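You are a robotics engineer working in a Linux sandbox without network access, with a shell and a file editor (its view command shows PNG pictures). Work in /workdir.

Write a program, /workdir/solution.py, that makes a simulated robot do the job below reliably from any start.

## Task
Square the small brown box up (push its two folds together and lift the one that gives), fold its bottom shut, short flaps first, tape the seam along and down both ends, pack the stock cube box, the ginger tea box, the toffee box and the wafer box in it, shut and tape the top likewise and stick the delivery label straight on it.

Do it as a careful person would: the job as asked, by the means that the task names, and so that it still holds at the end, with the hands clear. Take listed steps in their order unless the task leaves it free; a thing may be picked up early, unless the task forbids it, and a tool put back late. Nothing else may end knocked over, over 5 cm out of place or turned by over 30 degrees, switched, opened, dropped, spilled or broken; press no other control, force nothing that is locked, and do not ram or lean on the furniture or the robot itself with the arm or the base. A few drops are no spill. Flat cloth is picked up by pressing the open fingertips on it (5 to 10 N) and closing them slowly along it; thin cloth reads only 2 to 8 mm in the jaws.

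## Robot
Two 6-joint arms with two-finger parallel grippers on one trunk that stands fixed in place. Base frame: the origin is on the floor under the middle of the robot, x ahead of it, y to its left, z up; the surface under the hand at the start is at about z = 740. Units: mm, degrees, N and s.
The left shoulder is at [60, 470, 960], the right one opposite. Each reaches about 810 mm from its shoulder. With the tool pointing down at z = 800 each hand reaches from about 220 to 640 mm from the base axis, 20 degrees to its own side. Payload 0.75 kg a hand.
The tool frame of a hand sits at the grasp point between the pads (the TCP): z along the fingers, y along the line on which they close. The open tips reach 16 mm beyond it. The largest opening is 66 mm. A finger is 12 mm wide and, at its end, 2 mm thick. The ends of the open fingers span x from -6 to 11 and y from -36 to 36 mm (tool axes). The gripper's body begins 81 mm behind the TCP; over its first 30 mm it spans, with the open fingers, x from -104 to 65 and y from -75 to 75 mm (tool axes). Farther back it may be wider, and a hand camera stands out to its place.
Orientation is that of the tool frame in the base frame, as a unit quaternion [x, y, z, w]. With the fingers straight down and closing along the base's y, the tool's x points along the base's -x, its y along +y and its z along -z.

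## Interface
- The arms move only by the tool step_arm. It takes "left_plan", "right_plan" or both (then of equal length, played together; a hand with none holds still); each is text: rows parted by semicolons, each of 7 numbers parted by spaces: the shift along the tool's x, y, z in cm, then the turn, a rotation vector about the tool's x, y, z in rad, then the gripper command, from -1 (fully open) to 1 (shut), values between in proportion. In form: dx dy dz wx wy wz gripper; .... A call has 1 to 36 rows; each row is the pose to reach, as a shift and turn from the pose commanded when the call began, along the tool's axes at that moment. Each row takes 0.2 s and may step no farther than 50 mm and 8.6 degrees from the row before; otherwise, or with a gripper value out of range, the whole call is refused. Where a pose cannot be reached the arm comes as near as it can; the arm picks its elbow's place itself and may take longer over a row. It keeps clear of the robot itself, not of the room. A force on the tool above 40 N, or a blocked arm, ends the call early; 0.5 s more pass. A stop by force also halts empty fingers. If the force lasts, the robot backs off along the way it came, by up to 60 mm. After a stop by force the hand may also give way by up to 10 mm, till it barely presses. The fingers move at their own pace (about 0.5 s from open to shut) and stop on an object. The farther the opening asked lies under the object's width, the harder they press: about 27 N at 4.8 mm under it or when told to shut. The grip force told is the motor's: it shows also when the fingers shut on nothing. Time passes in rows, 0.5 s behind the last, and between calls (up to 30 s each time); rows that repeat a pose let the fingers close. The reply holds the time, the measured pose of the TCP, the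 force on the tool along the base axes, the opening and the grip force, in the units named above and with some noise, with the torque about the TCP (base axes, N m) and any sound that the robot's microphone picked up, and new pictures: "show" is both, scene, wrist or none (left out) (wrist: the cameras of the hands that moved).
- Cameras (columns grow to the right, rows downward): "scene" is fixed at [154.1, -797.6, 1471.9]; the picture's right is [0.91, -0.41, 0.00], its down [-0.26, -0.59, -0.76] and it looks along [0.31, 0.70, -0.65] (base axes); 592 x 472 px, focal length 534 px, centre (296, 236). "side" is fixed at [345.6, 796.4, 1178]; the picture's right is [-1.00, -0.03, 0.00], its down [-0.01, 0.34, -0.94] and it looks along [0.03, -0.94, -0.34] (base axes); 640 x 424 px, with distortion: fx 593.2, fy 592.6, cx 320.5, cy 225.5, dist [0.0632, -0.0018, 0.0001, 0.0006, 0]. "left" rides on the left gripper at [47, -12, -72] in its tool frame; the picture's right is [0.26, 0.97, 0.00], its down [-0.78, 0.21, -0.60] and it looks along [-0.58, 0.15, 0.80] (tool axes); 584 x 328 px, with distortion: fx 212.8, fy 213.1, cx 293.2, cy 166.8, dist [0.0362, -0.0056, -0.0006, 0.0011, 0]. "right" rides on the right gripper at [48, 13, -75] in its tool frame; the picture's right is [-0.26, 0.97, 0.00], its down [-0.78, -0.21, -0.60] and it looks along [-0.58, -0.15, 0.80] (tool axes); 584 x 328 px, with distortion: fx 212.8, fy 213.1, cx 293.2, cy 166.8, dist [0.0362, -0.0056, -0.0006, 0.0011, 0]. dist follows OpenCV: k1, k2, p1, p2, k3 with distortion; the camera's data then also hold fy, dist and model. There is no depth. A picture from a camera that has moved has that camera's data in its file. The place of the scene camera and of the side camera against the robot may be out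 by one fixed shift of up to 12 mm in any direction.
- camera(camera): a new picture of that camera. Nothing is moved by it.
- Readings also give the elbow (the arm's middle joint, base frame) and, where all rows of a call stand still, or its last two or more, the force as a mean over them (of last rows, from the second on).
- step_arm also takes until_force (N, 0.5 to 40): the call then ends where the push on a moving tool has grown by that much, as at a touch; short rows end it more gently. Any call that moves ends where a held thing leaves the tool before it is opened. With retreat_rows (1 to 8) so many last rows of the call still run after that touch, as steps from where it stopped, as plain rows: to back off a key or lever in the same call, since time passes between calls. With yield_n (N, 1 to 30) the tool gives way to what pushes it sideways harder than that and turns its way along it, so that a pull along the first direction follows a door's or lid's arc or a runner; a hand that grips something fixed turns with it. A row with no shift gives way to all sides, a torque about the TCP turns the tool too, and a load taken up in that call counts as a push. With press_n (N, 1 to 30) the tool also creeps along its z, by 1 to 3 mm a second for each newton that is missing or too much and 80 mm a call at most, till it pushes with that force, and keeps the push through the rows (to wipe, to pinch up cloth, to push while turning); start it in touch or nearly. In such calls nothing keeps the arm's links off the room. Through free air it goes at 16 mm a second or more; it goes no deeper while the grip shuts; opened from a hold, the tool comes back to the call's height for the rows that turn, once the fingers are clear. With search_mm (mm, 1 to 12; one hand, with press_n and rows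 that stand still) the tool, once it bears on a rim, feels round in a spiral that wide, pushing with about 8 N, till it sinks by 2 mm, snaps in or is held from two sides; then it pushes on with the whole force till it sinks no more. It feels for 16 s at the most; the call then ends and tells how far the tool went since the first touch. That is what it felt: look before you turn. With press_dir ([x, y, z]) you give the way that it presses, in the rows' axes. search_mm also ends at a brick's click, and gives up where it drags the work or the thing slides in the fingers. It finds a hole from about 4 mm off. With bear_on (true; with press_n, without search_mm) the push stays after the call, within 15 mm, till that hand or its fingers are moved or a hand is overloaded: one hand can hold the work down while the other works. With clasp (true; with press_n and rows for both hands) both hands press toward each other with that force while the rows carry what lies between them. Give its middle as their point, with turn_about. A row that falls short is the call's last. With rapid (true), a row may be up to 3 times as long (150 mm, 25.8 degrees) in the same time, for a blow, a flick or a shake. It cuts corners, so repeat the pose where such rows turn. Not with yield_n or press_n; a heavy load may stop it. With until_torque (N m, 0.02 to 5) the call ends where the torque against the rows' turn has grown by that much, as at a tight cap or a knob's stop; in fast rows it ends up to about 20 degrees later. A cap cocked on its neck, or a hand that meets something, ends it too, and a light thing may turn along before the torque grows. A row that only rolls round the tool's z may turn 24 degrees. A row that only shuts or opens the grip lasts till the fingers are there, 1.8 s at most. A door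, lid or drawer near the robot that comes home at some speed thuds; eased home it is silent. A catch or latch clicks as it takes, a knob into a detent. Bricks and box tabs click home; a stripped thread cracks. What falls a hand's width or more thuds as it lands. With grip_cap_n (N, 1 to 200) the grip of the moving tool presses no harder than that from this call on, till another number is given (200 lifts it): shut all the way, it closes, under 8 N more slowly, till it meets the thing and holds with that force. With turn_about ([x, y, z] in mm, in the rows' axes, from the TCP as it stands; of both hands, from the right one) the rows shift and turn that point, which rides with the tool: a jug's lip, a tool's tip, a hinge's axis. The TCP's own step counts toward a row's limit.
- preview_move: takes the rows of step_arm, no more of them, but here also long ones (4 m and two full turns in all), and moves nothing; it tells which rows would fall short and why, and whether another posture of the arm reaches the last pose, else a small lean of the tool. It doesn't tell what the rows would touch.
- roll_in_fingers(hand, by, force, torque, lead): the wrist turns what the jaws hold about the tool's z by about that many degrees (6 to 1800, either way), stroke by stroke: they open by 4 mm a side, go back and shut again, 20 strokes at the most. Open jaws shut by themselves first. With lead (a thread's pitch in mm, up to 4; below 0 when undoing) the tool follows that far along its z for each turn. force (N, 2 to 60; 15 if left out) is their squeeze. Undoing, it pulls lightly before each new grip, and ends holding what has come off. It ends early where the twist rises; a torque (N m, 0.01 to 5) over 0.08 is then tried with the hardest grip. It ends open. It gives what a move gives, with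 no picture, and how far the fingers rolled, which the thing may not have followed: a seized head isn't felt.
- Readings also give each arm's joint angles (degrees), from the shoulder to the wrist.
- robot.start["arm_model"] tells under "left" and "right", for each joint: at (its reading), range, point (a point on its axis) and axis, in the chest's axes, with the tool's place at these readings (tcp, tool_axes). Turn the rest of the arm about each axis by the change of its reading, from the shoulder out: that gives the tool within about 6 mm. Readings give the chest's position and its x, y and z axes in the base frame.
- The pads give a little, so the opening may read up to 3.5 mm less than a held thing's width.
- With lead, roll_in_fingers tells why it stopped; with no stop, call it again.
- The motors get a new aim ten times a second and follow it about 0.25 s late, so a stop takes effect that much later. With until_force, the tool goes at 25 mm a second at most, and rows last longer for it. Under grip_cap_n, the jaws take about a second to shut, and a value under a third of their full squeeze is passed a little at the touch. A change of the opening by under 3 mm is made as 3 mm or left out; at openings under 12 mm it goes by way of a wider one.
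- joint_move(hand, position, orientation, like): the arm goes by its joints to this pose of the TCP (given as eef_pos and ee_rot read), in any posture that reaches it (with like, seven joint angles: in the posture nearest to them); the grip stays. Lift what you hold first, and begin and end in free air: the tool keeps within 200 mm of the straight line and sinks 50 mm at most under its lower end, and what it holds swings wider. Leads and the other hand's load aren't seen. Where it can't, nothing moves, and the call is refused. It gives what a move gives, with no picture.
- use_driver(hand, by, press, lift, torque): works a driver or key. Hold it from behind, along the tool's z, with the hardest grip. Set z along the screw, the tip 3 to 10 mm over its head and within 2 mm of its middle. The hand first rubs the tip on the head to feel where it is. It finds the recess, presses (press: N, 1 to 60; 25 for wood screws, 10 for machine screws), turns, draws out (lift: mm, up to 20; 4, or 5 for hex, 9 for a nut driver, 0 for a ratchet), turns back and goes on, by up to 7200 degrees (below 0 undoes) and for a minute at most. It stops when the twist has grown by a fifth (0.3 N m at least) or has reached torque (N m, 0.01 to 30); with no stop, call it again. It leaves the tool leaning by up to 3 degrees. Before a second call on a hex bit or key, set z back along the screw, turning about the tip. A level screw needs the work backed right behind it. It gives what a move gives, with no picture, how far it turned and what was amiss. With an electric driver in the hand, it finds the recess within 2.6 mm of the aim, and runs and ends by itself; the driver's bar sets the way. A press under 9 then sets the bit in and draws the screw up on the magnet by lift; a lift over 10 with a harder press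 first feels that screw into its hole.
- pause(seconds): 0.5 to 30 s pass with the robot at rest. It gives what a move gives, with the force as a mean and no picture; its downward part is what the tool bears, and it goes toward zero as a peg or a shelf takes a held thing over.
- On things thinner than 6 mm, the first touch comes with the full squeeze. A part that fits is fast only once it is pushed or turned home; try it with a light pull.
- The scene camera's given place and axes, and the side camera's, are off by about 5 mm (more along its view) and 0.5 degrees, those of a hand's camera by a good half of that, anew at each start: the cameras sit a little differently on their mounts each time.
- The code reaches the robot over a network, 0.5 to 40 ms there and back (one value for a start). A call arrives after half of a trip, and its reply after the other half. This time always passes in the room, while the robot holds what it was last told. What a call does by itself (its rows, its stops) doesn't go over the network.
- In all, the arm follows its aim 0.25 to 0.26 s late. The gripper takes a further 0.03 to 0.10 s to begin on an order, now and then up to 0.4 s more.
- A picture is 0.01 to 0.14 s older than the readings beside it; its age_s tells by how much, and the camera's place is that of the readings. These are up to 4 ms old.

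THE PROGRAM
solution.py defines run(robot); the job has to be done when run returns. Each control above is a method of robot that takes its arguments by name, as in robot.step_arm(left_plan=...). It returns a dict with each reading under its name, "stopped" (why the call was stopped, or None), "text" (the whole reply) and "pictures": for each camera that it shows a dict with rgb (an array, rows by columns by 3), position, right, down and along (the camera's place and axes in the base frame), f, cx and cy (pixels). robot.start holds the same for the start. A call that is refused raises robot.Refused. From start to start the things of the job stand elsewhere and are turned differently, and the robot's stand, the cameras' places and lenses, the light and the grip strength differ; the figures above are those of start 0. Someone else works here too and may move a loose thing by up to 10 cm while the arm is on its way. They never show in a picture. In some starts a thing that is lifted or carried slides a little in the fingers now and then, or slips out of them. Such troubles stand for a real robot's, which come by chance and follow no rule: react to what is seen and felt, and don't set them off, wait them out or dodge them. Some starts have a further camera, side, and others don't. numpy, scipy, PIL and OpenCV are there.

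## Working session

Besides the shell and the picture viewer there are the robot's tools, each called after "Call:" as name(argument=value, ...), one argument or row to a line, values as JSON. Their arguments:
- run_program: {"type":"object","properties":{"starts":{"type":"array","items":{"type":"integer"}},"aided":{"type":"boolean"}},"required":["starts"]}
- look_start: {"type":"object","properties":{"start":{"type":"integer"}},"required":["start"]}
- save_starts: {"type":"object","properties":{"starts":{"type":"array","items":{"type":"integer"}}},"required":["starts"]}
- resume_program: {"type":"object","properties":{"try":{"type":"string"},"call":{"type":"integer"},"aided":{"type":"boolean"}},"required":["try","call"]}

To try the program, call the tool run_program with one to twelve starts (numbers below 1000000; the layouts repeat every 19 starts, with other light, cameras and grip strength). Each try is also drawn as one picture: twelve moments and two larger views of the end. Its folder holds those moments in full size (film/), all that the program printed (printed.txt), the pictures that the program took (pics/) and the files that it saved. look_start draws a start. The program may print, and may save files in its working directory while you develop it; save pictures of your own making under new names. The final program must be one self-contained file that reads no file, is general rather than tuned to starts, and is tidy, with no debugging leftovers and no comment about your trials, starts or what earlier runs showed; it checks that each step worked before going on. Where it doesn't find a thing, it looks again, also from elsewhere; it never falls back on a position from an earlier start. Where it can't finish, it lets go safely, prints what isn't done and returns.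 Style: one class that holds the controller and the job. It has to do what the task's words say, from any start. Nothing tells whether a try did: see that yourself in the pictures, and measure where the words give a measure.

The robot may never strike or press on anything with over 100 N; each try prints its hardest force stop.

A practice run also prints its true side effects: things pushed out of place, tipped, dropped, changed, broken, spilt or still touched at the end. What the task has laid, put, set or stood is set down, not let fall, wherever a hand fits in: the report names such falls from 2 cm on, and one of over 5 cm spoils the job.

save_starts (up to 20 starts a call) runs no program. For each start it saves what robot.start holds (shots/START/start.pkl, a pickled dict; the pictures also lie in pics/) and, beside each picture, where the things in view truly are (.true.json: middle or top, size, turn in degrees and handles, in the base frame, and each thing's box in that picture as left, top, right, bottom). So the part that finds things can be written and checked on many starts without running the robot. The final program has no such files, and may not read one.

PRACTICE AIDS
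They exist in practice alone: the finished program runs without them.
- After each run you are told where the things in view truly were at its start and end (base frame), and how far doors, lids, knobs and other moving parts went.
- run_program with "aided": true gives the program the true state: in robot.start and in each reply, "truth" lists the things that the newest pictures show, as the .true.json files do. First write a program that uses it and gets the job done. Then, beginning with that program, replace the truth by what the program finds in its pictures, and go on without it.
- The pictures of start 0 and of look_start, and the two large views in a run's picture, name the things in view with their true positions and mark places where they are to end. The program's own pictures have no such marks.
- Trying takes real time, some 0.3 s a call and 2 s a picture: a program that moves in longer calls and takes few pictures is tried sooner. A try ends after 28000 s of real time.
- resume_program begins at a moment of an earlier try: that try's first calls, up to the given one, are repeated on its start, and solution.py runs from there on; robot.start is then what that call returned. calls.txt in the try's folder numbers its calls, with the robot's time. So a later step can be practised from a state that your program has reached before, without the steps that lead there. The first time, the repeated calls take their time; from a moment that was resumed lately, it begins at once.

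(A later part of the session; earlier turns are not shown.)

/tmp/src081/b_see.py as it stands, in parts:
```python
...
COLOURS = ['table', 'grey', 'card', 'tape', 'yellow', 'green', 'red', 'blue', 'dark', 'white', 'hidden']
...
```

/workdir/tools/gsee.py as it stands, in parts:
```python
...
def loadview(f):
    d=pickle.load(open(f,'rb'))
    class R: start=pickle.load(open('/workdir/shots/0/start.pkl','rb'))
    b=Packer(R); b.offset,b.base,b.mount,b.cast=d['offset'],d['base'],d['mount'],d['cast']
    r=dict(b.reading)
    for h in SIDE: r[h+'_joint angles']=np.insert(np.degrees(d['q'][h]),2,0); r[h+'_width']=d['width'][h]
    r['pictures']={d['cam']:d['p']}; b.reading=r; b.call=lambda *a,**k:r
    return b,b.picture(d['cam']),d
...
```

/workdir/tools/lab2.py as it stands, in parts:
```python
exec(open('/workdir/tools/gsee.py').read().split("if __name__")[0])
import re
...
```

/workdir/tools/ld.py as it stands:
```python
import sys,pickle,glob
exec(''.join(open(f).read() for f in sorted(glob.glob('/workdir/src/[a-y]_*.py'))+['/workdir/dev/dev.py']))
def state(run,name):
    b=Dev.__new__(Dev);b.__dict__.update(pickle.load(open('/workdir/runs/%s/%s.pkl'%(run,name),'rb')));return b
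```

```bash
cd /workdir && head -40 runs/084_start92/log.txt | cut -c1-300 | grep -v "travel:"; cat src/b_things.py; cat dev/dev.py | head -150; ls runs/084_start92 | head -50
```

```text
MARK 0 call 0 t=0
3 survey/overview/move:1271 t=5 | L [300 126 1105] e[-0 -4 -5] F[-1 1 -2] w66.0 | R [301 -330 1108] e[1 -0 -2] F[0 1 -2] w66.0 |
6 survey/overview/move:1271 t=7 | L [339 129 1105] e[-1 -1 -5] F[3 -6 3] w66.0 | R [340 -329 1107] e[0 1 -3] F[4 1 3] w66.0 |
fit 8 survey/adjust:1300 [ 382.9 -251.5 -81. -0.3 -0. -0. 3.7 2.2] hits [88 170 69 152] of [93 177 74 155] doubt 9.9
fit 45 survey/adjust:1304 [ 389.9 -249.8 -81.3 -0.7 0.3 -0.3 3.2 0.7] hits [88 146 56 112 92 106 122 122 96 113 146 110 79 119 113 112 145 144] of [90 172 73 154 108 132 130 155 114 164 173 152 129 163 152 140 164 193] doubt 8.8
fit 45 survey/fit:1320 [ 564. -651.7 25.7 0. ] hits [0 24 0 47 26 0 0 0 6 2 0 0 21 0 0 0 1 0] of [0 25 0 52 35 0 0 0 10 2 0 0 25 0 0 0 1 0] doubt 0.7
fit 45 survey/fit:1320 [358.4 446.6 86.5] hits [6 0 10 0 0 0 0 0 0 0 0 0 0 0 0 0 0 0] of [47 0 25 0 0 0 0 0 0 0 0 0 0 0 0 0 0 0] doubt 1.1
fit 45 survey/fit:1320 [ 760.6 -269.2 14.5] hits [3 30 3 24 0 1 16 19 13 10 0 11 0 0 9 10 0 17] of [13 30 16 24 0 1 16 19 13 10 0 18 0 0 9 14 0 17] doubt 0.6
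fit 45 survey/fit:1320 [568.6 -52.3 144.8 0. ] hits [16 0 9 2 0 7 9 15 0 5 26 7 0 0 0 20 15 2] of [16 1 9 4 0 7 10 15 0 5 33 11 0 0 0 20 23 8] doubt 0.7
fit 45 survey/fit:1320 [411.4 94.2 -3.4 0. ] hits [23 0 31 17 21 22 32 40 50 0 0 0 0 1 0 9 0 14] of [23 0 31 27 35 22 43 63 82 0 0 0 0 6 0 13 0 17] doubt 0.2
fit 45 survey/fit:1320 [481.1 169.1 -11. 0. ] hits [22 0 25 17 0 14 1 8 0 0 0 0 0 0 0 5 0 15] of [22 0 25 22 0 14 1 8 0 0 0 0 0 0 0 5 0 15] doubt 0.8
fit 45 survey/fit:1320 [436.2 4.1 -5.7 0. ] hits [15 0 19 28 19 19 37 15 24 0 11 0 0 8 2 26 0 23] of [22 0 28 34 46 25 37 23 34 0 11 0 21 21 2 28 0 26] doubt 0.4
MARK 1 call 45 t=127
fit 47 square/lay_out/see/fit:1237 [ 390.4 -250.3 -81.4] hits [135] of [149] doubt 0.3

# ------------------------------------------------------------------ the things
# A thing is known by a vector x that begins with its place on the table and its heading.
# Its model is a dict from looks (see evidence) to convex shapes, each given by its corners.

CARD = 'card tape/yellow green red blue'
GOODS = {'stock cube box': ('yellow', (75, 48, 30)), 'ginger tea box': ('green', (80, 52, 40)),
         'toffee box': ('red', (78, 50, 32)), 'wafer box': ('blue', (80, 54, 38))}
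GOODS_LOAD = np.array([0, 0, 0, .8])
FACES = ([0, 1, 2], [0, 2, 1], [1, 2, 0])
FEEDER_HEIGHT = 815.3
AT_HAND = np.array([410, -500, 10, 0.])
ROLL, ROLLER = np.array([36, 10, 0.]), np.array([141, -49, 0.])


def flat_model(x):
    """The flat carton about its middle: x from its left fold to its right one, y toward its top flaps."""
    sheets = [(-184, 7, -35, 12, 124), (-33, 12.5, 183, 12.5, 128), (-184, 1, 34, 1, 128), (36, 1, 184, 4, 124)]
    shapes = [apply(lying(x), [(u, s * half, z) for u, z in ((left, low), (right, high)) for s in (1, -1)])
              for left, low, right, high, half in sheets]
    return {CARD: shapes + [corners(block(lying(x), [-183, -123, 4], [183, 123, 7]))]}


def flat_solids(x):
    return [block(lying(x), [-185, -128, 0], [185, 128, 13])]


def goods_solids(name, x):
    """One of the goods; x[3] tells on which face it lies."""
    half = np.array(GOODS[name][1])[FACES[round(x[3])]] / 2
    return [(lying(x, TABLE + half[2]), half)]


def goods_look(name):
    others = [colour for colour, _ in GOODS.values() if colour != GOODS[name][0]]
    return GOODS[name][0] + '/white ' + ' '.join(others)


def gun_pose(x):
    """The frame of the tape gun: x from its handle to its roller, z along its roll's axis. x[3] tells how it rests."""
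    over, tipped, height = ((0, 0, 29), (180, 0, 27), (90, 6, 46), (-90, -21, 49))[round(x[3])]
    return lying(x, TABLE + height) @ pose(R=rot(EX, over) @ rot(UP, tipped))


def gun_arc(radius, z, angles=range(0, 360, 15)):
    return [ROLL + (radius * cos(a), radius * sin(a), z) for a in angles]


def gun_model(G, flipped=False):
    """Roll, core and handle, as far as the plate leaves them in sight."""
    edge, face = (22.2, -24) if flipped else (-99, 25)
    handle = [(x, -18 + s * y, t * z) for x in (-152.5, -23) for y, z in ((11, 11), (7, 16)) for s in (1, -1) for t in (1, -1)]
    roll, core = (np.maximum(arc, [-99, edge, -99]) for arc in (gun_arc(54.3, -24) + gun_arc(54.3, 24), gun_arc(37.5, face)))
    return {'tape red/card white': [apply(G, roll)], 'red/white': [apply(G, core), apply(G, handle)]}


# The edges of roll, core, plate and neck that show to the camera of a hand that holds the gun.
GUN_EDGES = np.vstack([gun_arc(54.3, 24, range(110, 260, 3)), gun_arc(37.9, 24, range(110, 260, 3)),
                       gun_arc(54.3, -24, range(182, 226, 2)), np.linspace([-30, -35.8, -25.6], [8, -35.8, -25.6], 16),
                       np.linspace([-38, 22.2, -25.6], [-24, 22.2, -25.6], 8),
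                       np.linspace([-23.3, -28, -25.6], [-23.3, -8, -25.6], 16)])


def gun_load(grip):
    """Balls that cover the gun, and where its weight acts, in the frame of a tool that holds it."""
    balls = np.array([(35, 11, 0, 58), (95, -25, 0, 36), (135, -42, 0, 32), (-70, -18, 0, 22), (-105, -18, 0, 22),
                      (-138, -18, 0, 22)], float)
    return np.column_stack([apply(inv(grip), balls[:, :3]), balls[:, 3]]), np.r_[inv(grip)[:3, 3], 4.5]


def gun_solids(x):
    G = gun_pose(x)
    roll = [block(G @ pose(ROLL, rot(UP, a)), [-50, -27, -29], [50, 27, 29]) for a in (0, 60, 120)]
    return roll + [block(G, [-154, -30, -29], [-20, -6, 16]), block(G, [80, -62, -29], [154, 10, 27])]


def label_model(x):
    """The label on the box; x[3] tells how far its pinched end is bent up."""
    L, ends = lying(x, BOX_HEIGHT['upright'] + TOP + 1), ((57, 0), (x[3] / 6 - 57, x[3]))
    return {'white grey/': [apply(L, [(u, y, z) for u, z in (end, (-16, 0)) for y in (-38, 38)]) for end in ends]}


def feeder_solids(x):
    """The feeder, and the label on it."""
    L = lying(x, FEEDER_HEIGHT)
    return [block(L, [-33, -60, -75], [85, 60, -1]), block(L, [-57, -38, 0], [57, 38, 0])]


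def leaflet_solids(x, depth=150):
    return [block(lying(x) @ pose(R=rot(EY, 25)), [0, -212, 0], [depth, 212, 300])]


def thing(solids, look, height, distance, slant, model=None, extras=(), rests=0):
    """How to see a thing: at what height to aim, from how far, how slanted; its further numbers' spread, its ways to rest."""
    return dict(solids=solids, look=look, height=height, distance=distance, slant=slant, spread=[40, 40, 20, *extras], rests=rests,
                model=model or (lambda x: {look: [corners(solid) for solid in solids(x)]}))


THINGS = {
    'flat': thing(flat_solids, CARD, 750, (330, 450), (0, 35), flat_model),
    'tube': thing(partial(box_solids, 'tube'), CARD, 820, (340, 480), (25, 55), extras=[20, 2, 2, 2, 2]),
    'inverted': thing(partial(box_solids, 'inverted'), CARD, 870, (380, 480), (45, 65), extras=[4, 3, 3, 3, 3]),
    'upright': thing(partial(box_solids, 'upright'), CARD, 820, (340, 460), (40, 60), extras=[1, 3, 3, 3, 3]),
    'tape gun': thing(gun_solids, 'tape/', 780, (200, 290), (0, 30),
                      lambda x: gun_model(gun_pose(x), round(x[3]) == 1), [.01], 4),
    'feeder': thing(feeder_solids, 'white/', FEEDER_HEIGHT, (180, 280), (0, 40),
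                    lambda x: {'white/': [corners(feeder_solids(x)[1])]}),
    'label': thing(lambda x: [], 'white grey/', 846, (190, 290), (0, 45), label_model, [10]),
    'leaflet': thing(leaflet_solids, 'white/', 800, (400, 500), (20, 60),
                     lambda x: {'white/card tape grey': [corners(leaflet_solids(x, 0)[0])]}),
    **{name: thing(partial(goods_solids, name), goods_look(name), 765, (190, 290), (0, 30), None, [.01], 3)
       for name in GOODS}}
STANCES = ('flat', 'tube', 'inverted', 'upright')

import pickle, copy, os, sys, time, json, glob, traceback
np.set_printoptions(precision=1, suppress=True, linewidth=200)
BOX = 'small brown box'; GUN = 'red tape gun'
def fmt(v): return '[' + ' '.join('%.0f' % a for a in np.ravel(v)) + ']'
def pad(b):
    if 'tape gun' in b.known: b.known['tape gun'] = np.r_[b.known['tape gun'], 0][:4]
    if b.gun_home is not None: b.gun_home = np.r_[b.gun_home, 0][:4]
class Dev(Packer):
    """logging, truth and resume; every step stores the state so that resume=(try, k) goes on from step k"""
    def __init__(self, robot, resume=None, last=99, once=False):
        self.n = 0; self.truth = {}; self.k = 0
        Packer.__init__(self, robot) if not resume else None
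        if resume:
            self.adrift = set(); self.seat = np.zeros(5); self.setbacks = 0
            self.__dict__.update(pickle.load(open('/workdir/runs/%s/m%s.pkl' % resume, 'rb'))); self.robot = robot
            pad(self)
            if isinstance(self.dropped, set): self.dropped = dict.fromkeys(self.dropped, 'right')
        else:
            for t in robot.start.get('truth') or []: self.truth[t['name']] = dict(t, n=0)
        self.troubled = resume and str(resume[1]).startswith('T')
        self.first, self.last, self.once = self.k, last, once
    def log(self, *a):
        open('log.txt', 'a').write(' '.join(' '.join(map(str, a)).split()) + '\n')
    def steps(self):
        return Packer.steps(self)[self.first:self.last + 1]
    def attempt(self, what, step):
        names = [w for w, _ in Packer.steps(self)]
        if what in names:
            self.k = names.index(what)
            if not os.path.exists('m%d.pkl' % self.k): self.mark(self.k)
        def logged():
            try: step()
            except Exception as e:
                self.log('TROUBLE', self.n, what, repr(e)[:200], ['%s:%d' % (f.name, f.lineno) for f in traceback.extract_tb(sys.exc_info()[2])][1:]); raise
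        ok = Packer.attempt(self, what, logged)
        if not ok:
            self.snap('scene'); self.mark('T%d' % self.n)
            if self.once: raise StopIteration
        return ok
    def work(self):
        if self.troubled: self.attempt('let go', self.let_go); self.attempt('find', self.find_fallen) or self.attempt('find', self.find_fallen)
        try: Packer.work(self); self.k += 1; self.mark(self.k)
        except StopIteration: pass
    def where(self):
        f, out = sys._getframe(2), []
        while f and f.f_code.co_name != 'logged':
            if f.f_code.co_name not in ('play', 'call', 'both', '<listcomp>', '_run_module_as_main', '_run_code', '<module>') and f.f_lineno < Dev.__init__.__code__.co_firstlineno: out.append((f.f_code.co_name, f.f_lineno))
            f = f.f_back
        return '/'.join(n for n, _ in out[::-1]) + (':%d' % out[min(1, len(out) - 1)][1] if out else '')
    def call(self, control, **a):
        self.n += 1
        r = Packer.call(self, control, **a); moved = []
        for t in r.get('truth') or []:
            old = self.truth.get(t['name'], {}); ref = old.get('ref')
            if 'yaw' in t and (t['name'] == BOX or not t['name'].startswith(BOX)):
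                now = np.r_[t['centre'], t['yaw'], t['tilt']]
                if ref is not None and np.abs(now - ref).max() > 1.5: moved.append(t['name']); ref = now
                if ref is None: ref = now
            self.truth[t['name']] = dict(t, n=self.n, ref=ref)
        if control == 'step_arm': self.tell(self.where(), [h[0] for h in SIDE if h + '_plan' in a], moved)
        elif control != 'camera': self.tell(self.where(), a.get('hand', 'r')[0], moved)
        else:
            if moved: self.tell('camera', '', moved)
            self.shot = r['pictures'][a['camera']]
            pickle.dump(dict(p=self.shot, cam=a['camera'], q={h: self.joints(h) for h in SIDE}, truth=r.get('truth'), offset=self.offset, base=self.base, mount=self.mount, cast=self.cast, known=self.known, stance=self.stance, where=self.where(), width={h: self.reading[h + '_width'] for h in SIDE}), open('%03d.pk' % self.n, 'wb'))
        for line in r['text'].split('\n'):
            k = line.split(':')[0]
            if not (k.startswith(('left_', 'right_', 'chest', 'clock', 'taken', 'stops so far')) or 'allow a turn' in k): self.log('  >', self.n, line[:250])
        return r
    def rows(self, hand, path):
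        pickle.dump((self.n + 1, hand, np.array(path), self.joints(hand)), open('paths.pkl', 'ab'))
        return Packer.rows(self, hand, path)
    def mark(self, name):
        d = {k: v for k, v in self.__dict__.items() if k not in ('robot', 'shot')}
        d['reading'] = {k: v for k, v in self.reading.items() if k != 'pictures'}
        pickle.dump(d, open('m%s.pkl' % name, 'wb')); self.log('MARK', name, 'call', self.n, 't=%.0f' % self.reading['clock'])
    def snap(self, cam):
        self.call('camera', camera=cam)
    def refine(self, *a, **k):
        r = Packer.refine(self, *a, **k)
        self.log('  fit', self.n, self.where(), np.round(r[0][:8], 1), 'hits', fmt(r[1]), 'of', fmt(r[2]), 'doubt %.1f' % r[3][:3].max())
        return r
    def see(self, hand, name, *a, **k):
        x = Packer.see(self, hand, name, *a, **k); t = self.true_x(name)
        self.log('  SAW', name, fmt(x), '' if t is None else 'error ' + fmt(np.r_[x[:2] - t[:2], wrap(x[2] - t[2], 180)]))
        return x
    def taped(self, end, *a, **k):
        r = Packer.taped(self, end, *a, **k); self.log('  TAPED', end, r); return r
    def true_x(self, name):
        try:
            if name == 'flat': F = true_flat({n: t for n, t in self.truth.items() if t['n'] >= self.n - 1}); return np.r_[apply(F, [185, 0, 0])[:2], heading(F[:, 0])]
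            if name in STANCES:
                T = self.true_box(2); return np.r_[T[:2, 3], self.truth[BOX]['yaw'] + (90 if name == 'tube' else 0)]
            t = self.truth[{'tape gun': GUN, 'feeder': 'delivery label', 'label': 'delivery label'}.get(name, name)]
            return np.r_[t['centre'][:2], t['yaw'] + (90 if name in ('feeder', 'label') else 0)]
        except Exception: return None
    def tell(self, tag, hands='lr', things=()):
        r = self.reading; s = '%d %s t=%.0f' % (self.n, tag, r['clock'])
        for h in SIDE:
            if h[0] in hands: s += ' | %s %s e%s F%s w%.1f' % (h[0].upper(), fmt(self.at(h)[:3, 3]), fmt(self.at(h)[:3, 3] - self.aim(h)[:3, 3]), fmt(r[h + '_contact_force']), r[h + '_width']) + (' g%.0f' % r[h + '_grasp_force'] if 'jaws' in tag else '')
        ang = {''.join(w[0] for w in n.split()[3:]): t['now'] for n, t in sorted(self.truth.items()) if 'now' in t and t['n'] == self.n}
        old = self.__dict__.setdefault('ang', {}); ang = {k: v for k, v in ang.items() if abs(v - old.get(k, 0)) > 1.5}; old.update(ang)
        s += ' | ' + ' '.join('%s %.0f' % a for a in ang.items() if a[0] not in ('bw', 'rw') or 'lw' not in ang)
        for n in things:
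            t = self.truth[n]; s += ' | %s %s y%d t%d' % (n[:5], fmt(t['centre']), t['yaw'], t['tilt'])
            if n == GUN and 'roll' in tag: s = s[:s.rindex('|') + 2] + gunpose(self)
        if 'roll' in tag: s += ' box %s' % (fmt(apply(inv(self.box()), self.true_box()[:3, 3])))
        self.log(s)
    def true_box(self, fresh=1):
        """origin in the middle, X left->right, Y to the top flaps, Z front->back"""
        M = {'front': (0, 0, -76.75), 'back': (0, 0, 76.75), 'left': (-111.75, 0, 0), 'right': (111.75, 0, 0)}; A = []; P = []
        last = max(t['n'] for n, t in self.truth.items() if n.startswith(BOX))
        for n, t in self.truth.items():
            w = n.split()[3:]
            if not n.startswith(BOX) or t['n'] < last - fresh + 1 or w == ['inside']: continue
            if not w: A.append(M['front']); P.append(t['centre'])
            elif w[1] == 'wall': A.append(M[w[0]]); P.append(t['centre'])
            else: A.append(np.add(M[w[0]], [0, (51 if w[0] in ('front', 'back') else 47) * (1 if w[1] == 'top' else -1), 0])); P.append(t['pivot'])
        A, P = np.array(A, float), np.array(P, float)
        R = Rotation.align_vectors(P - P.mean(0), A - A.mean(0))[0].as_matrix()
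        return pose(P.mean(0) - R @ A.mean(0), R)
def gunpose(b):
    t = b.truth[GUN]; c = np.array(t['centre'], float); h = np.array(t['handles'], float).ravel()[:3] - c; Bi = inv(b.box())
    h = Bi[:3, :3] @ h; phi = math.degrees(math.atan2(h[2], -h[0])) + 11; zz = cos(t['tilt']); r = apply(Bi, c) + Rotation.align_vectors([unit(h), [0, -1, zz]], [unit([-88, -18, 0]), UP], weights=[10, 1])[0].apply(ROLLER)
    return 'phi %.0f t%.0f roller %s fk %s' % (phi, t['tilt'], fmt(r), fmt(apply(Bi @ b.at('right') @ inv(b.grip), ROLLER)))
def true_flat(T):
    loc = {'': (110, 0), ' left wall': (75, 0), ' back wall': (260, 0), ' right wall': (295, 0), ' left top flap': (75, 85), ' left bottom flap': (75, -85), ' right top flap': (295, 85), ' right bottom flap': (295, -85), ' front top flap': (110, 88.7), ' front bottom flap': (110, -88.7), ' back top flap': (260, 88.7), ' back bottom flap': (260, -88.7)}
    A = np.array([v for k, v in loc.items() if BOX + k in T]); B = np.array([T[BOX + k]['centre'][:2] for k in loc if BOX + k in T]); assert len(A) > 1
    a = A - A.mean(0); b = B - B.mean(0); R = rot(UP, math.degrees(math.atan2((a[:, 0] * b[:, 1] - a[:, 1] * b[:, 0]).sum(), (a * b).sum())))
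    return pose(np.r_[B.mean(0) - R[:2, :2] @ A.mean(0), 740], R)
004.pk
005.pk
007.pk
008.pk
011.pk
013.pk
015.pk
017.pk
020.pk
023.pk
025.pk
028.pk
030.pk
033.pk
036.pk
039.pk
042.pk
045.pk
047.pk
050.pk
054.pk
065.pk
069.pk
078.pk
080.pk
083.pk
099.pk
100.pk
110.pk
112.pk
118.pk
124.pk
139.pk
147.pk
149.pk
151.pk
155.pk
164.pk
169.pk
175.pk
190.pk
192.pk
194.pk
196.pk
206.pk
218.pk
220.pk
226.pk
228.pk
232.pk
```

```bash
cd /workdir && cat tools/full.py tools/gsee.py src/b_see.py; python3 tools/full.py 2 1 runs/084_start92/004.pk runs/084_start92/005.pk runs/084_start92/007.pk runs/084_start92/008.pk
```

```text
# full.py cols scale files.pk -> view/a.png
import sys,pickle,numpy as np,cv2,os
sys.path.insert(0,'/workdir/tools')
from mont import mont
cols,sc=int(sys.argv[1]),float(sys.argv[2]);ims=[]
for f in sys.argv[3:]:
    p=pickle.load(open(f,'rb'))['p'];im=p['rgb'][:,:,::-1]
    ims.append(cv2.resize((255*(im/255.)**.8).astype(np.uint8),None,fx=sc,fy=sc,interpolation=cv2.INTER_CUBIC))
mont(ims,cols,'/workdir/view/a.png',labels=[f.split('start')[-1].rsplit('.',1)[0] for f in sys.argv[3:]])
# gsee.py run call...: finds the gun in these pictures, as if it had fallen
exec(open('/workdir/tools/ld.py').read())
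def loadview(f):
    d=pickle.load(open(f,'rb'))
    class R: start=pickle.load(open('/workdir/shots/0/start.pkl','rb'))
    b=Packer(R); b.offset,b.base,b.mount,b.cast=d['offset'],d['base'],d['mount'],d['cast']
    r=dict(b.reading)
    for h in SIDE: r[h+'_joint angles']=np.insert(np.degrees(d['q'][h]),2,0); r[h+'_width']=d['width'][h]
    r['pictures']={d['cam']:d['p']}; b.reading=r; b.call=lambda *a,**k:r
    return b,b.picture(d['cam']),d
if __name__=='__main__':
    ims=[]
    for f in sys.argv[1:]:
        b,v,d=loadview('/workdir/runs/%s.pk'%f); t0=time.process_time()
        g=[g for rest in range(4) for g in b.spot([v],'tape gun',(100,-900),(850,-100),np.arange(0,360,20),rest)]
        if not g: print(f,'no guess'); continue
        x,sure=b.fit([v],'tape gun',g); t=[t for t in d['truth'] if t['name']==GUN]
        m=THINGS['tape gun']['model']; r=b.refine([v],m,x,np.array(THINGS['tape gun']['spread']))
        print(f,len(g),fmt(x),sure,r[1],r[2],'cover',[int(b.cover([v],m(b.search([v],m,[a for a in g if a[3]==k],[20,20,10,0])))) for k in range(4)],'true',[(fmt(a['centre']),a['yaw'],a['tilt']) for a in t],'cpu %.1f'%(time.process_time()-t0))
        im=np.clip(np.exp(v['logs'])-12,0,255).astype(np.uint8); px,gr=b.drawn([v],m(x))
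        for look in gr:
            for rows in gr[look]: cv2.polylines(im,[cv2.convexHull(px[0][rows].astype(np.int32))],True,(0,255,0),1)
        pal=np.random.default_rng(3).integers(0,255,(20,3)).astype(np.uint8)
        for n,c in dict(red=(255,0,0),tape=(160,90,0),card=(220,180,120),grey=(128,128,128),dark=(30,30,30),table=(90,110,160),white=(255,255,255),hidden=(80,0,80)).items(): pal[COLOURS.index(n)]=c
        ims.append(np.hstack([im,pal[v['colours']]]))
    cv2.imwrite('/workdir/view/a.png',np.vstack(ims)[...,::-1])

# ------------------------------------------------------------------ pictures

# Colours as log(R / G) and log(B / G). Dark and white are greys, told apart by their brightness.
COLOURS = ['table', 'grey', 'card', 'tape', 'yellow', 'green', 'red', 'blue', 'dark', 'white', 'hidden']
SWATCHES = np.array([(0, -.15, .08), (1, 0, -.04), (1, .02, -.12), (2, .18, -.32), (2, .26, -.45), (3, .38, -.8),
                     (3, .38, -.6), (4, .17, -1), (4, .1, -.62), (5, -.45, -.6), (5, -.25, -.32), (6, .9, -.2),
                     (6, .45, -.1), (7, -.38, .38)], np.float32)


def chroma(rgb, blur=.8):
    logs = np.log(cv2.GaussianBlur(rgb, (0, 0), blur) + 12)
    return logs[..., ::2] - logs[..., 1:2]


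def colour_cast(rgb):
    """A camera's cast, told by the card in one of its pictures."""
    away = chroma(rgb).reshape(-1, 2) - SWATCHES[3, 1:]
    return .7 * np.median(np.vstack([away[np.linalg.norm(away, axis=1) < .14], np.zeros((300, 2), np.float32)]), 0)


def classify(rgb, cast):
    """The colour of each pixel, as its place in COLOURS."""
    hues = chroma(rgb) - cast
    distances = ((hues[:, :, None] - SWATCHES[:, 1:]) ** 2).sum(-1)
    colours = SWATCHES[distances.argmin(-1), 0].astype(np.uint8)
    light = cv2.GaussianBlur(rgb[..., 1], (0, 0), .8)
    table = np.median(np.append(light[(colours == 0) & (light > 70)], [130] * 500))
    colours[(colours < 2) & (light < .5 * table)] = COLOURS.index('dark')
    colours[(colours < 2) & (np.abs(hues - SWATCHES[1, 1:]).sum(-1) < .18) & (light > min(1.3 * table, 220))] = COLOURS.index('white')
    return colours


def evidence(view, look):
    """For each pixel 1, 0 or -1: it has a colour named in look before the slash, after it, or another."""
    if look not in view:
        own, doubtful = (np.isin(view['colours'], [COLOURS.index(name) for name in names.split()])
                         for names in (look + ' hidden').split('/'))
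        own = cv2.morphologyEx(own.astype(np.uint8), cv2.MORPH_CLOSE, np.ones((11 if look.startswith('white') else 5,) * 2))
        if look != CARD:
            cv2.fillPoly(own, cv2.findContours(own, cv2.RETR_EXTERNAL, cv2.CHAIN_APPROX_SIMPLE)[0], 1)
        view[look] = np.where(own, 1, doubtful - 1).astype(np.float32)
    return view[look]


def project(view, camera, points):
    seen = (points - camera[:3, 3]) @ camera[:3, :3]
    return seen[:, :2] / np.maximum(seen[:, 2:], 15) * view['focus'] + view['centre']


def rays(view, pixels):
    """Directions of pixels in the camera's frame."""
    return unit(np.concatenate([(pixels - view['centre']) / view['focus'], np.ones_like(pixels[..., :1])], -1))


def outline(view, pixels, groups):
    """The mask that convex shapes cover, and the corners round each. A group lists a shape's rows of pixels."""
    mask = np.zeros(view['colours'].shape, np.uint8)
    hulls = [group[cv2.convexHull(pixels[group].astype(np.float32), returnPoints=False)[:, 0]] for group in groups]
    for hull in hulls:
        cv2.fillConvexPoly(mask, np.rint(pixels[hull] * 8).astype(np.int32), 1, shift=3)
    return mask, hulls


def edges(view, look, pixels, groups, width):
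    """Seeks the picture's edges across a model's outline.

    Gives A and b such that A @ pixels.ravel() - b are the distances to them, and the number of places sought.
    """
    mask, hulls = outline(view, pixels, groups)
    first, second = np.concatenate(hulls), np.concatenate([np.roll(hull, -1) for hull in hulls])
    counts = (np.linalg.norm(pixels[second] - pixels[first], axis=1) / 5).astype(int)
    share = np.concatenate([(np.arange(n) + .75) / (n + .5) for n in counts])[:, None]
    first, second = np.repeat(first, counts), np.repeat(second, counts)
    points = pixels[first] * (1 - share) + pixels[second] * share
    normals = unit(pixels[second] - pixels[first]) @ [[0, -1], [1, 0]]

    def across(image, steps, order=0):
        return map_coordinates(image, (points[:, None] + steps[..., None] * normals[:, None]).T[::-1], order=order).T

    steps = np.arange(-width - 4., width + 5)
    profile = across(evidence(view, look), steps)
    sought = ~across(mask, np.array([2., 4.])).any(1) & (np.abs(profile[:, width + 2:width + 7]).min(1) > 0)
    step = np.lib.stride_tricks.sliding_window_view(profile, 8, 1) @ [1, 1, 1, 1, -1, -1, -1, -1]
    worth = np.where(step >= 6, np.cumsum(profile, 1)[:, 3:-4] - .5 * np.abs(steps[3:-4]), -999)
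    found = steps[3:-4][worth.argmax(1)] + .5
    shades = np.stack([across(layer, found[:, None] + np.arange(-4., 5), 1) for layer in view['layers']], -1)
    slope = np.maximum((np.diff(shades, axis=1) * (shades[:, -2:-1] - shades[:, 1:2])).sum(-1), 1e-3) ** 3
    found += slope @ np.arange(-3.5, 4) / slope.sum(1)
    good = ~across(mask, np.array([2., 4.])).any(1) & (step.max(1, initial=0) >= 6)
    A = np.zeros((len(points), *pixels.shape))
    A[np.arange(len(A)), first], A[np.arange(len(A)), second] = normals * (1 - share), normals * share
    return A[good].reshape(-1, pixels.size), ((points * normals).sum(1) + found)[good], (sought | good).sum()


def grown(mask, pixels):
    return cv2.dilate(mask.astype(np.uint8), cv2.getStructuringElement(cv2.MORPH_ELLIPSE, (2 * pixels + 1,) * 2)) > 0
```

View /workdir/view/a.png

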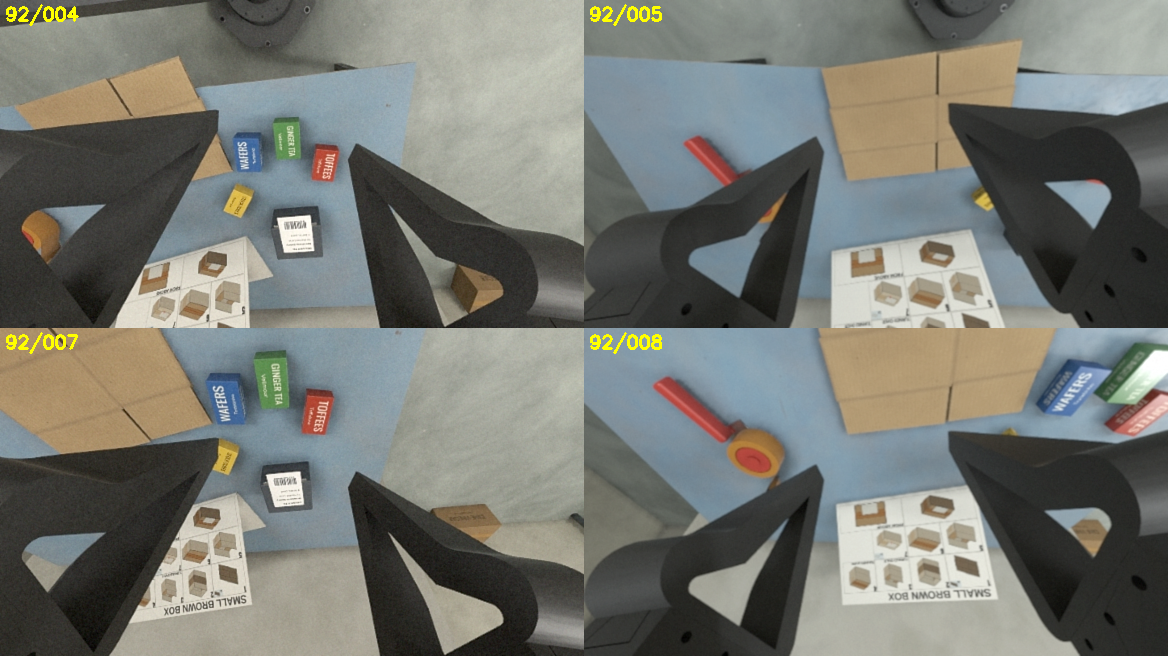

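```bash
cd /workdir && cat > tools/cls.py <<'EOF'
# cls.py run/call ...: picture and its colour classes
exec(open('/workdir/tools/gsee.py').read().split("if __name__")[0])
PAL=np.zeros((20,3),np.uint8)
for n,c in dict(red=(255,0,0),tape=(160,90,0),card=(220,180,120),grey=(128,128,128),dark=(30,30,30),table=(90,110,160),white=(255,255,255),hidden=(80,0,80),yellow=(255,255,0),green=(0,200,0),blue=(0,0,255)).items(): PAL[COLOURS.index(n)]=c
if __name__=='__main__':
    ims=[]
    for f in sys.argv[1:]:
        b,v,d=loadview('/workdir/runs/%s.pk'%f)
        im=np.clip(np.exp(v['logs'])-12,0,255).astype(np.uint8)
        ims.append(np.hstack([im,PAL[v['colours']]])); print(f,d['cast'])
    cv2.imwrite('/workdir/view/a.png',np.vstack(ims)[...,::-1])
EOF
python3 tools/cls.py 084_start92/004 084_start92/007; ls -d runs/*/ | wc -l; ls runs/*/045.pk | wc -l; du -sh runs; df -h /workdir | tail -1; grep -n "TROUBLE" runs/084_start84/log.txt | cut -c1-200
```

```text
084_start92/004 {'left': array([ 0., -0.], dtype=float32)}
084_start92/007 {'left': array([ 0., -0.], dtype=float32), 'right': array([-0.,  0.], dtype=float32)}
172
41
7.3G	runs
/dev/vda        252G  9.0G   73G  12% /
258:TROUBLE 240 pack 1 of the goods RuntimeError('the box is not to be seen') ['pack:1743', 'bend_long_flaps:1722', 'see:2251', 'see:1241']
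272:TROUBLE 253 pack 1 of the goods RuntimeError('the box is not to be seen') ['pack:1742', 'see:2251', 'see:1241']
286:TROUBLE 266 pack 1 of the goods RuntimeError('the box is not to be seen') ['pack:1742', 'see:2251', 'see:1241']
300:TROUBLE 279 pack 1 of the goods RuntimeError('the box is not to be seen') ['pack:1742', 'see:2251', 'see:1241']
314:TROUBLE 292 pack 1 of the goods RuntimeError('the box is not to be seen') ['pack:1742', 'see:2251', 'see:1241']
```

View /workdir/view/a.png

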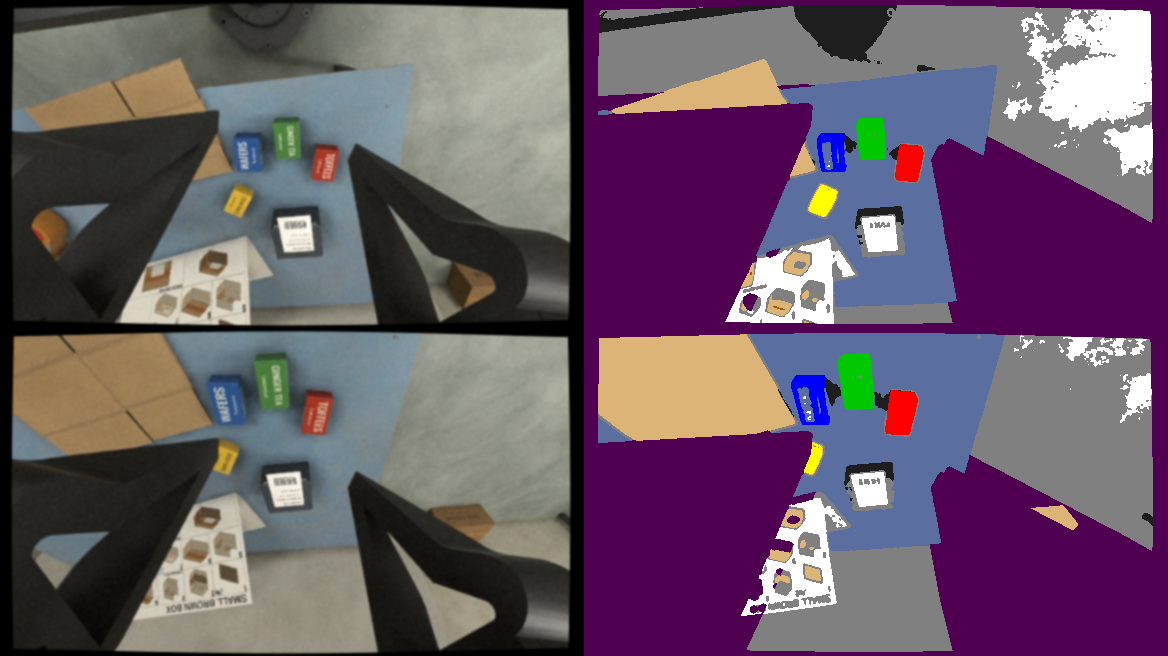

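```bash
cd /workdir && ./lg 084_start84 205 256 | cut -c1-230
```

```text
205 reach/travel:1042 R [234 -175 875] e[0 2 1] F[-1 -4 2] btf -4
206 slide/clasp:1662 L [348 17 849] e[-1 1 3] F[-3 3 2] R [245 -155 849] e[-2 0 0] F[-1 -3 2]
207 clasp/settle:1663 L [350 15 845] e[0 -1 -1] F[-5 4 1] R [246 -154 849] e[-1 1 1] F[-2 -3 3]
208 slide/clasp:1664 L [348 9 844] e[5 3 -2] F[-1 7 2] R [250 -147 845] e[-3 -2 -4] F[-5 -7 2] small [390 -37 866] y149 t90
209 slide/clasp:1665 L [311 -101 888] e[1 -1 0] F[2 -4 -2] R [310 -336 890] e[0 1 -1] F[0 1 -4] small [291 -142 866] y179 t90
210 slide/clasp:1665 L [311 -94 905] e[1 1 -1] F[2 -5 -3] R [309 -344 908] e[-1 -1 -1] F[-1 1 -4]
fit 213 see/fit:1237 [ 304.9 -214.2 2. -7.7 85.7 92.2 89.8 88.7] hits [57] of [99] doubt 0.7
SAW inverted [305 -214 2 -8 86 92 90 89] error [15 5 3]
217 turn_over:1649 L [303 -111 849] e[-1 1 3] F[-1 4 3] R [309 -317 846] e[0 0 2] F[2 -1 -3]
218 turn_over/settle:1650 L [302 -112 845] e[-1 0 -1] F[-2 4 1] R [309 -316 845] e[1 0 1] F[2 -1 -4]
219 turn_over:1652 L [309 -121 845] e[4 5 -1] F[-7 27 9] R [315 -310 845] e[7 -7 1] F[4 -22 -2] small [295 -139 866] y180 t90
220 turn_over:1652 L [360 -123 960] e[12 7 -4] F[4 4 -3] R [355 -309 964] e[3 -5 1] F[3 -10 -1] small [358 -140 934] y0 t91
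221 turn_over:1652 L [376 -124 833] e[9 8 -4] F[-3 12 2] R [370 -311 841] e[0 -4 2] F[-5 -8 2] small [389 -143 811] y-1 t89
222 turn_over:1652 L [377 -124 814] e[10 8 -3] F[-2 14 3] R [371 -311 821] e[1 -4 2] F[-4 -9 3] small [391 -143 793] y-1 t90
223 turn_over:1652 L [367 -91 862] e[0 0 0] F[3 -5 -2] R [372 -347 864] e[2 1 0] F[2 1 -3]
TAPED 0 False
MARK 5 call 225
226 go_to_any/travel:1029 R [228 -334 1066] e[-2 0 0] F[0 0 -1] ftf 4
fit 227 see/fit:1237 [ 391.9 -215. -0.1 -0.5 0.4 6.2 0. -3.4] hits [88] of [113] doubt 0.4
SAW upright [392 -215 0 0 0 6 0 -3] error [2 5 0]
230 pack/bend_long_flaps:1720 L [391 -116 981] e[-1 1 3] F[-6 6 -1] R [391 -314 978] e[-1 0 -1] F[-1 0 -4] small [398 -179 793] y-4 t90
fit 232 see/fit:1237 [ 396.3 -252.1 -3.3 -0.4 1.5 -24.8 0.4 -26. ] hits [81] of [203] doubt 0.5
fit 234 see/fit:1237 [ 395.9 -251.9 -3.3 -0.5 1.4 -25. 1.7 -26.3] hits [81 75] of [207 144] doubt 0.3
fit 237 see/fit:1237 [ 396.1 -251.7 -3.1 -0.2 0.9 -24.9 0.4 -16.3] hits [74 83] of [135 186] doubt 0.3
fit 240 see/fit:1237 [ 396.4 -251.5 -3. -0.3 1. -24.8 1.9 -16.3] hits [81 70] of [185 136] doubt 0.3
TROUBLE 240 pack 1 of the goods RuntimeError('the box is not to be seen') ['pack:1743', 'bend_long_flaps:1722', 'see:2251', 'see:1241']
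MARK T241 call 241
fit 245 see/fit:1237 [ 395.5 -251.7 -3.2 -0.3 1.5 -25. 0.9 -24.1] hits [68] of [206] doubt 0.5
fit 247 see/fit:1237 [ 405.8 -238.9 8.3 -0.3 4.1 -24.4 1.2 -33.1] hits [24 30] of [187 164] doubt 1.2
fit 250 see/fit:1237 [ 397.2 -251.1 -3.9 -1.1 0.2 -24.5 -0.1 -21.2] hits [81 34] of [183 138] doubt 0.3
fit 253 see/fit:1237 [ 397.2 -250.1 -3.2 -0.4 0.3 -25. -0.1 -25.5] hits [39 33] of [140 144] doubt 0.6
TROUBLE 253 pack 1 of the goods RuntimeError('the box is not to be seen') ['pack:1742', 'see:2251', 'see:1241']
MARK T254 call 254
```

```bash
cd /workdir && sed -n 255,420p src/g_job.py
```

```text
        raise RuntimeError('the right hand cannot get at the goods')

    def pack(self, count):
        """Packs one more of the goods, unless there are so many in the box."""
        def way_in(column, row, tilt, turn):
            end = packing(self.box(), half, column, row, tilt) @ pose(R=rot(UP, turn)) @ grip
            return [shifted(end, self.box()[:3, :3] @ [-x * column, -y * row, z]) for x, y, z in ((10, 25, 200), (2, 2, 35), (0, 0, 2))]
        if len(self.packed) >= count:
            return
        if self.see('right', 'upright')[[4 + LEFT, 4 + RIGHT]].mean() > -10:
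            self.bend_long_flaps(spreading, -25)
        name = self.next_goods()
        grip = self.lift_goods('right', name, PACKING_GRIPS)
        half = goods_solids(name, self.known[name])[0][1]
        options = [(abs(tilt - 15) / 2 - row + 40 * (column * (GOODS[name][1][2] - 35) < 0), column, row, tilt, turn)
                   for column, row in itertools.product((1, -1), repeat=2) if (column, row) not in self.packed
                   for tilt in (12, 15, 18, 21) for turn in (0, 180)]
        opening = min(2 * half[1] + 9, OPEN)
        (column, row, *rest), _ = self.best(options, lambda *o: self.rate('right', way_in(*o), ('table',), opening)[0])
        self.put('right', way_in(column, row, *rest), opening, 'upright')
        self.note(name, [*self.at('right')[:2, 3], *self.known[name][2:]])
        if not len(self.in_box(name)):
            self.dropped[name] = 'right'
            raise RuntimeError('the %s is not in the box' % name)
        self.packed[column, row] = name
        del self.solids[name]

    def in_box(self, name):
        """The points in the box at which the right hand's camera sees one of the goods. In the shade, blue is as dull as the table."""
        grid = np.mgrid[-95:96:10, -55:56:10, -12:-11].reshape(3, -1).T
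        found = grid[self.shows(self.picture('right'), apply(self.box(), grid), GOODS[name][0].replace('blue', 'blue table'))]
        return found if len(found) > 6 else found[:0]

    def find_fallen(self):
        for name in set(self.dropped) & set(GOODS):
            inside = []
            if self.stance == 'upright':
                self.go_to_any('right', self.viewpoints('right', self.box()[:3, 3], (250, 330), (0, 12), ('box', name), below=0))
                inside = self.in_box(name)
            if len(inside):
                free = [place for place in itertools.product((1, -1), repeat=2) if place not in self.packed]
                self.packed[max(free, key=inside.mean(0)[:2].dot)] = name
                del self.solids[name]
            else:
                self.see(self.dropped[name], name)
            del self.dropped[name]
        if self.dropped:
            self.find_gun()

    # -------------------------------------------------------------- shutting and taping

    def fold(self, flap):
        x = self.known[self.stance]
        way, _ = self.folding_right(self.stance, x, flap, 0 if flap == RIGHT else x[3])
        self.opening['right'] = 0
        self.reach('right', way, ('box',))
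        self.move({'right': way[1]}, mm=15)
        self.move({'right': way[2:]}, mm=7)
        return way

    def note_flaps(self, angles):
        self.note(self.stance, with_flaps(self.known[self.stance], angles))

    def fold_short_flaps(self):
        """Folds each short flap past level. If it pushes the box away instead, it is folded again after the other."""
        lowest = self.known[self.stance][[4 + LEFT, 4 + RIGHT]].min()
        if lowest < -12:
            self.bend_long_flaps(partial(raising, start=lowest), 5)
        for flap in (NEAR, FAR, NEAR, FAR):
            if self.known[self.stance][4 + flap] < 52:
                self.slide(self.bench - CREEP * (self.known[self.stance][3] > 7), 24)
                before, way = self.box(), self.fold(flap)
                self.move({'right': [way[-3], shifted(way[-3], 100 * UP)]})
                self.note_flaps({flap: 68})
                self.see('right', self.stance, otherwise={flap: 10})
                if apart(before, self.box())[0] > 26:
                    self.note_flaps({flap: 20})
        if self.known[self.stance][[4 + NEAR, 4 + FAR]].min() < 45:
            raise RuntimeError('the short flaps do not stay folded')

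    def line_up(self, within):
        """Slides the box to where it is shut, the more exactly the worse the arms get at it where it stands."""
        merit = least(self.sealing(self.stance, self.known[self.stance]))
        self.slide(self.bench, within if merit > 3 else 15 if merit > -10 else 9)

    def fold_in(self):
        """Folds the short upper flaps, and the left one over them so that it keeps them down."""
        self.fold_short_flaps()
        self.line_up(22)
        x = self.known[self.stance]
        fold, hold = self.folding_left(self.stance, x, x[3])[0], holding_short(self.box())
        self.together({'left': fold, 'right': hold}, (OPEN, OPEN))
        self.move({'right': hold[1]})
        self.move({'right': hold[2:]}, mm=6, deg=3)
        self.move({'right': shifted(hold[3], -np.clip(2 + 1.5 * self.pressing('right', -UP), 2, 11) * UP)}, mm=3)
        self.move({'left': fold[1]}, mm=15)
        self.move({'left': fold[2:6]}, mm=7)
        self.move({'right': [shifted(hold[3], 30 * UP), back(shifted(hold[3], 30 * UP), 100)]})
        self.move({'left': fold[6]}, mm=7)
        jammed = self.pressing('left', -UP) > 24
        self.move({'left': fold[11 if jammed else 7:]}, mm=7 if jammed else 10)
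        self.move({'left': shifted(fold[-1], [-30, 190, 30])})
        if jammed:
            self.note_flaps({NEAR: 50, FAR: 50} if self.setbacks % 2 else {})
            raise RuntimeError('the long flap has jammed on a short one')
        self.note_flaps({NEAR: 85, FAR: 85, LEFT: 43})
        self.see('right', self.stance)

    def shut(self):
        """Folds the upper flaps, and leaves the left hand holding them down."""
        if self.known[self.stance][[4 + NEAR, 4 + FAR]].mean() < 76 or self.known[self.stance][4 + LEFT] < 20:
            self.fold_in()
        self.line_up(40)
        self.fold(RIGHT)
        self.note_flaps({RIGHT: 90})
        self.busy = {'right'}
        hold, _ = self.closing(self.box())
        self.opening['left'] = OPEN
        self.reach('left', hold, ('box',))
        self.move({'left': hold[1:]}, mm=7)
        self.move({'right': shifted(self.aim('right'), self.box()[:3, :3] @ [0, -60, 100])})
        self.busy = {'left'}
        self.note_flaps(dict.fromkeys(range(4), 90))
        level = 33 < self.pressing('left', -UP) < 48
        if not level or all(self.see('right', self.stance, otherwise={RIGHT: angle})[4 + RIGHT] < 70 for angle in (45, 90)):
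            raise RuntimeError('the long flaps are not down')

    def see_gun(self, again=False):
        """Finds how the gun sits between the jaws: roughly by its colours, then by its edges. It seldom slides again."""
        def gun(s):
            return shifted(about([2, 0, 4], UP, s[4]) @ about([2, 0, 4], EY, s[0]), s[1:4]) @ inv(gun_grip(11))

        def misfit(s, width):
            pixels = project(view, self.mount['right'], apply(gun(s), GUN_EDGES))
            misses = map_coordinates(to_edge, pixels.T[::-1], order=1, cval=1.3 * width)
            slid = again * min((((s - self.seat) / [.8, 1, 2, 1, 9]) ** 2).sum(), 30)
            return slid + ((s / [20, 3, 2, 3, 1.5]) ** 2).sum() - np.exp(-(misses / width) ** 2).sum()
        view = self.picture('right')
        slopes = [cv2.Sobel(1000 * view['logs'], -1, *axis).astype(np.int16) for axis in ((1, 0), (0, 1))]
        to_edge = cv2.distanceTransform(255 - cv2.Canny(*slopes, 110, 260, L2gradient=True), cv2.DIST_L2, 0)
        rough = self.search([view], lambda s: gun_model(self.at('right') @ gun(s)),
                            [np.r_[a, 2, 0, 0, 1] for a in range(-42, 31, 6)], [3, 3, 2, 0, 0])
        fits = [rough + [a, x + a / 2, y, z + a, 0] for a in range(-8, 9, 2) for x, y, z in itertools.product((-2, 0, 2), repeat=3)]
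        for width, count in ((5, 14), (3, 8), (1.7, 4)):
            fits = sorted(fits, key=partial(misfit, width=width))[:count] + [self.seat]
            fits = [minimize(misfit, s, width, options=dict(eps=.03, maxiter=25)).x for s in fits]
        found = min(fits, key=partial(misfit, width=1.7))
        self.seat = found if misfit(found, 1.7) < -.3 * len(GUN_EDGES) else rough
        self.grip = inv(gun(self.seat * [1, 1, 1, 1, 0]))

    def find_gun(self):
        """Finds the gun, and brings it to its place if it has fallen or lies where it cannot be taken for taping."""
        def merit(x):
            return self.rate('right', descent(gun_pose(x) @ gun_grip(15)), ('tape gun', 'table'), 44)[0]
        x = self.see('right', 'tape gun')
        if self.gun_home is None or 'tape gun' not in self.dropped and np.abs(x - self.gun_home).max() > 35:
            shifts = [(11 + ahead / 20 + turn / 3, x + [ahead, 0, turn, 0]) for ahead in (0, 30) for turn in (0, 9, 16)]
            (self.gun_home,), _ = self.best([(0, x)] + shifts, merit)
        for _ in range(6):
            x = self.known['tape gun']
            away = wrap(self.gun_home - x, np.array([9999, 9999, 360, 9]))
            if np.abs(away / [2, 2, 1, .1]).max() < (8 if merit(x) > 0 else 3):
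                break
            self.dropped['tape gun'] = 'right'
            if not self.fetch_gun(x, away):
                self.rake_gun(x)
```

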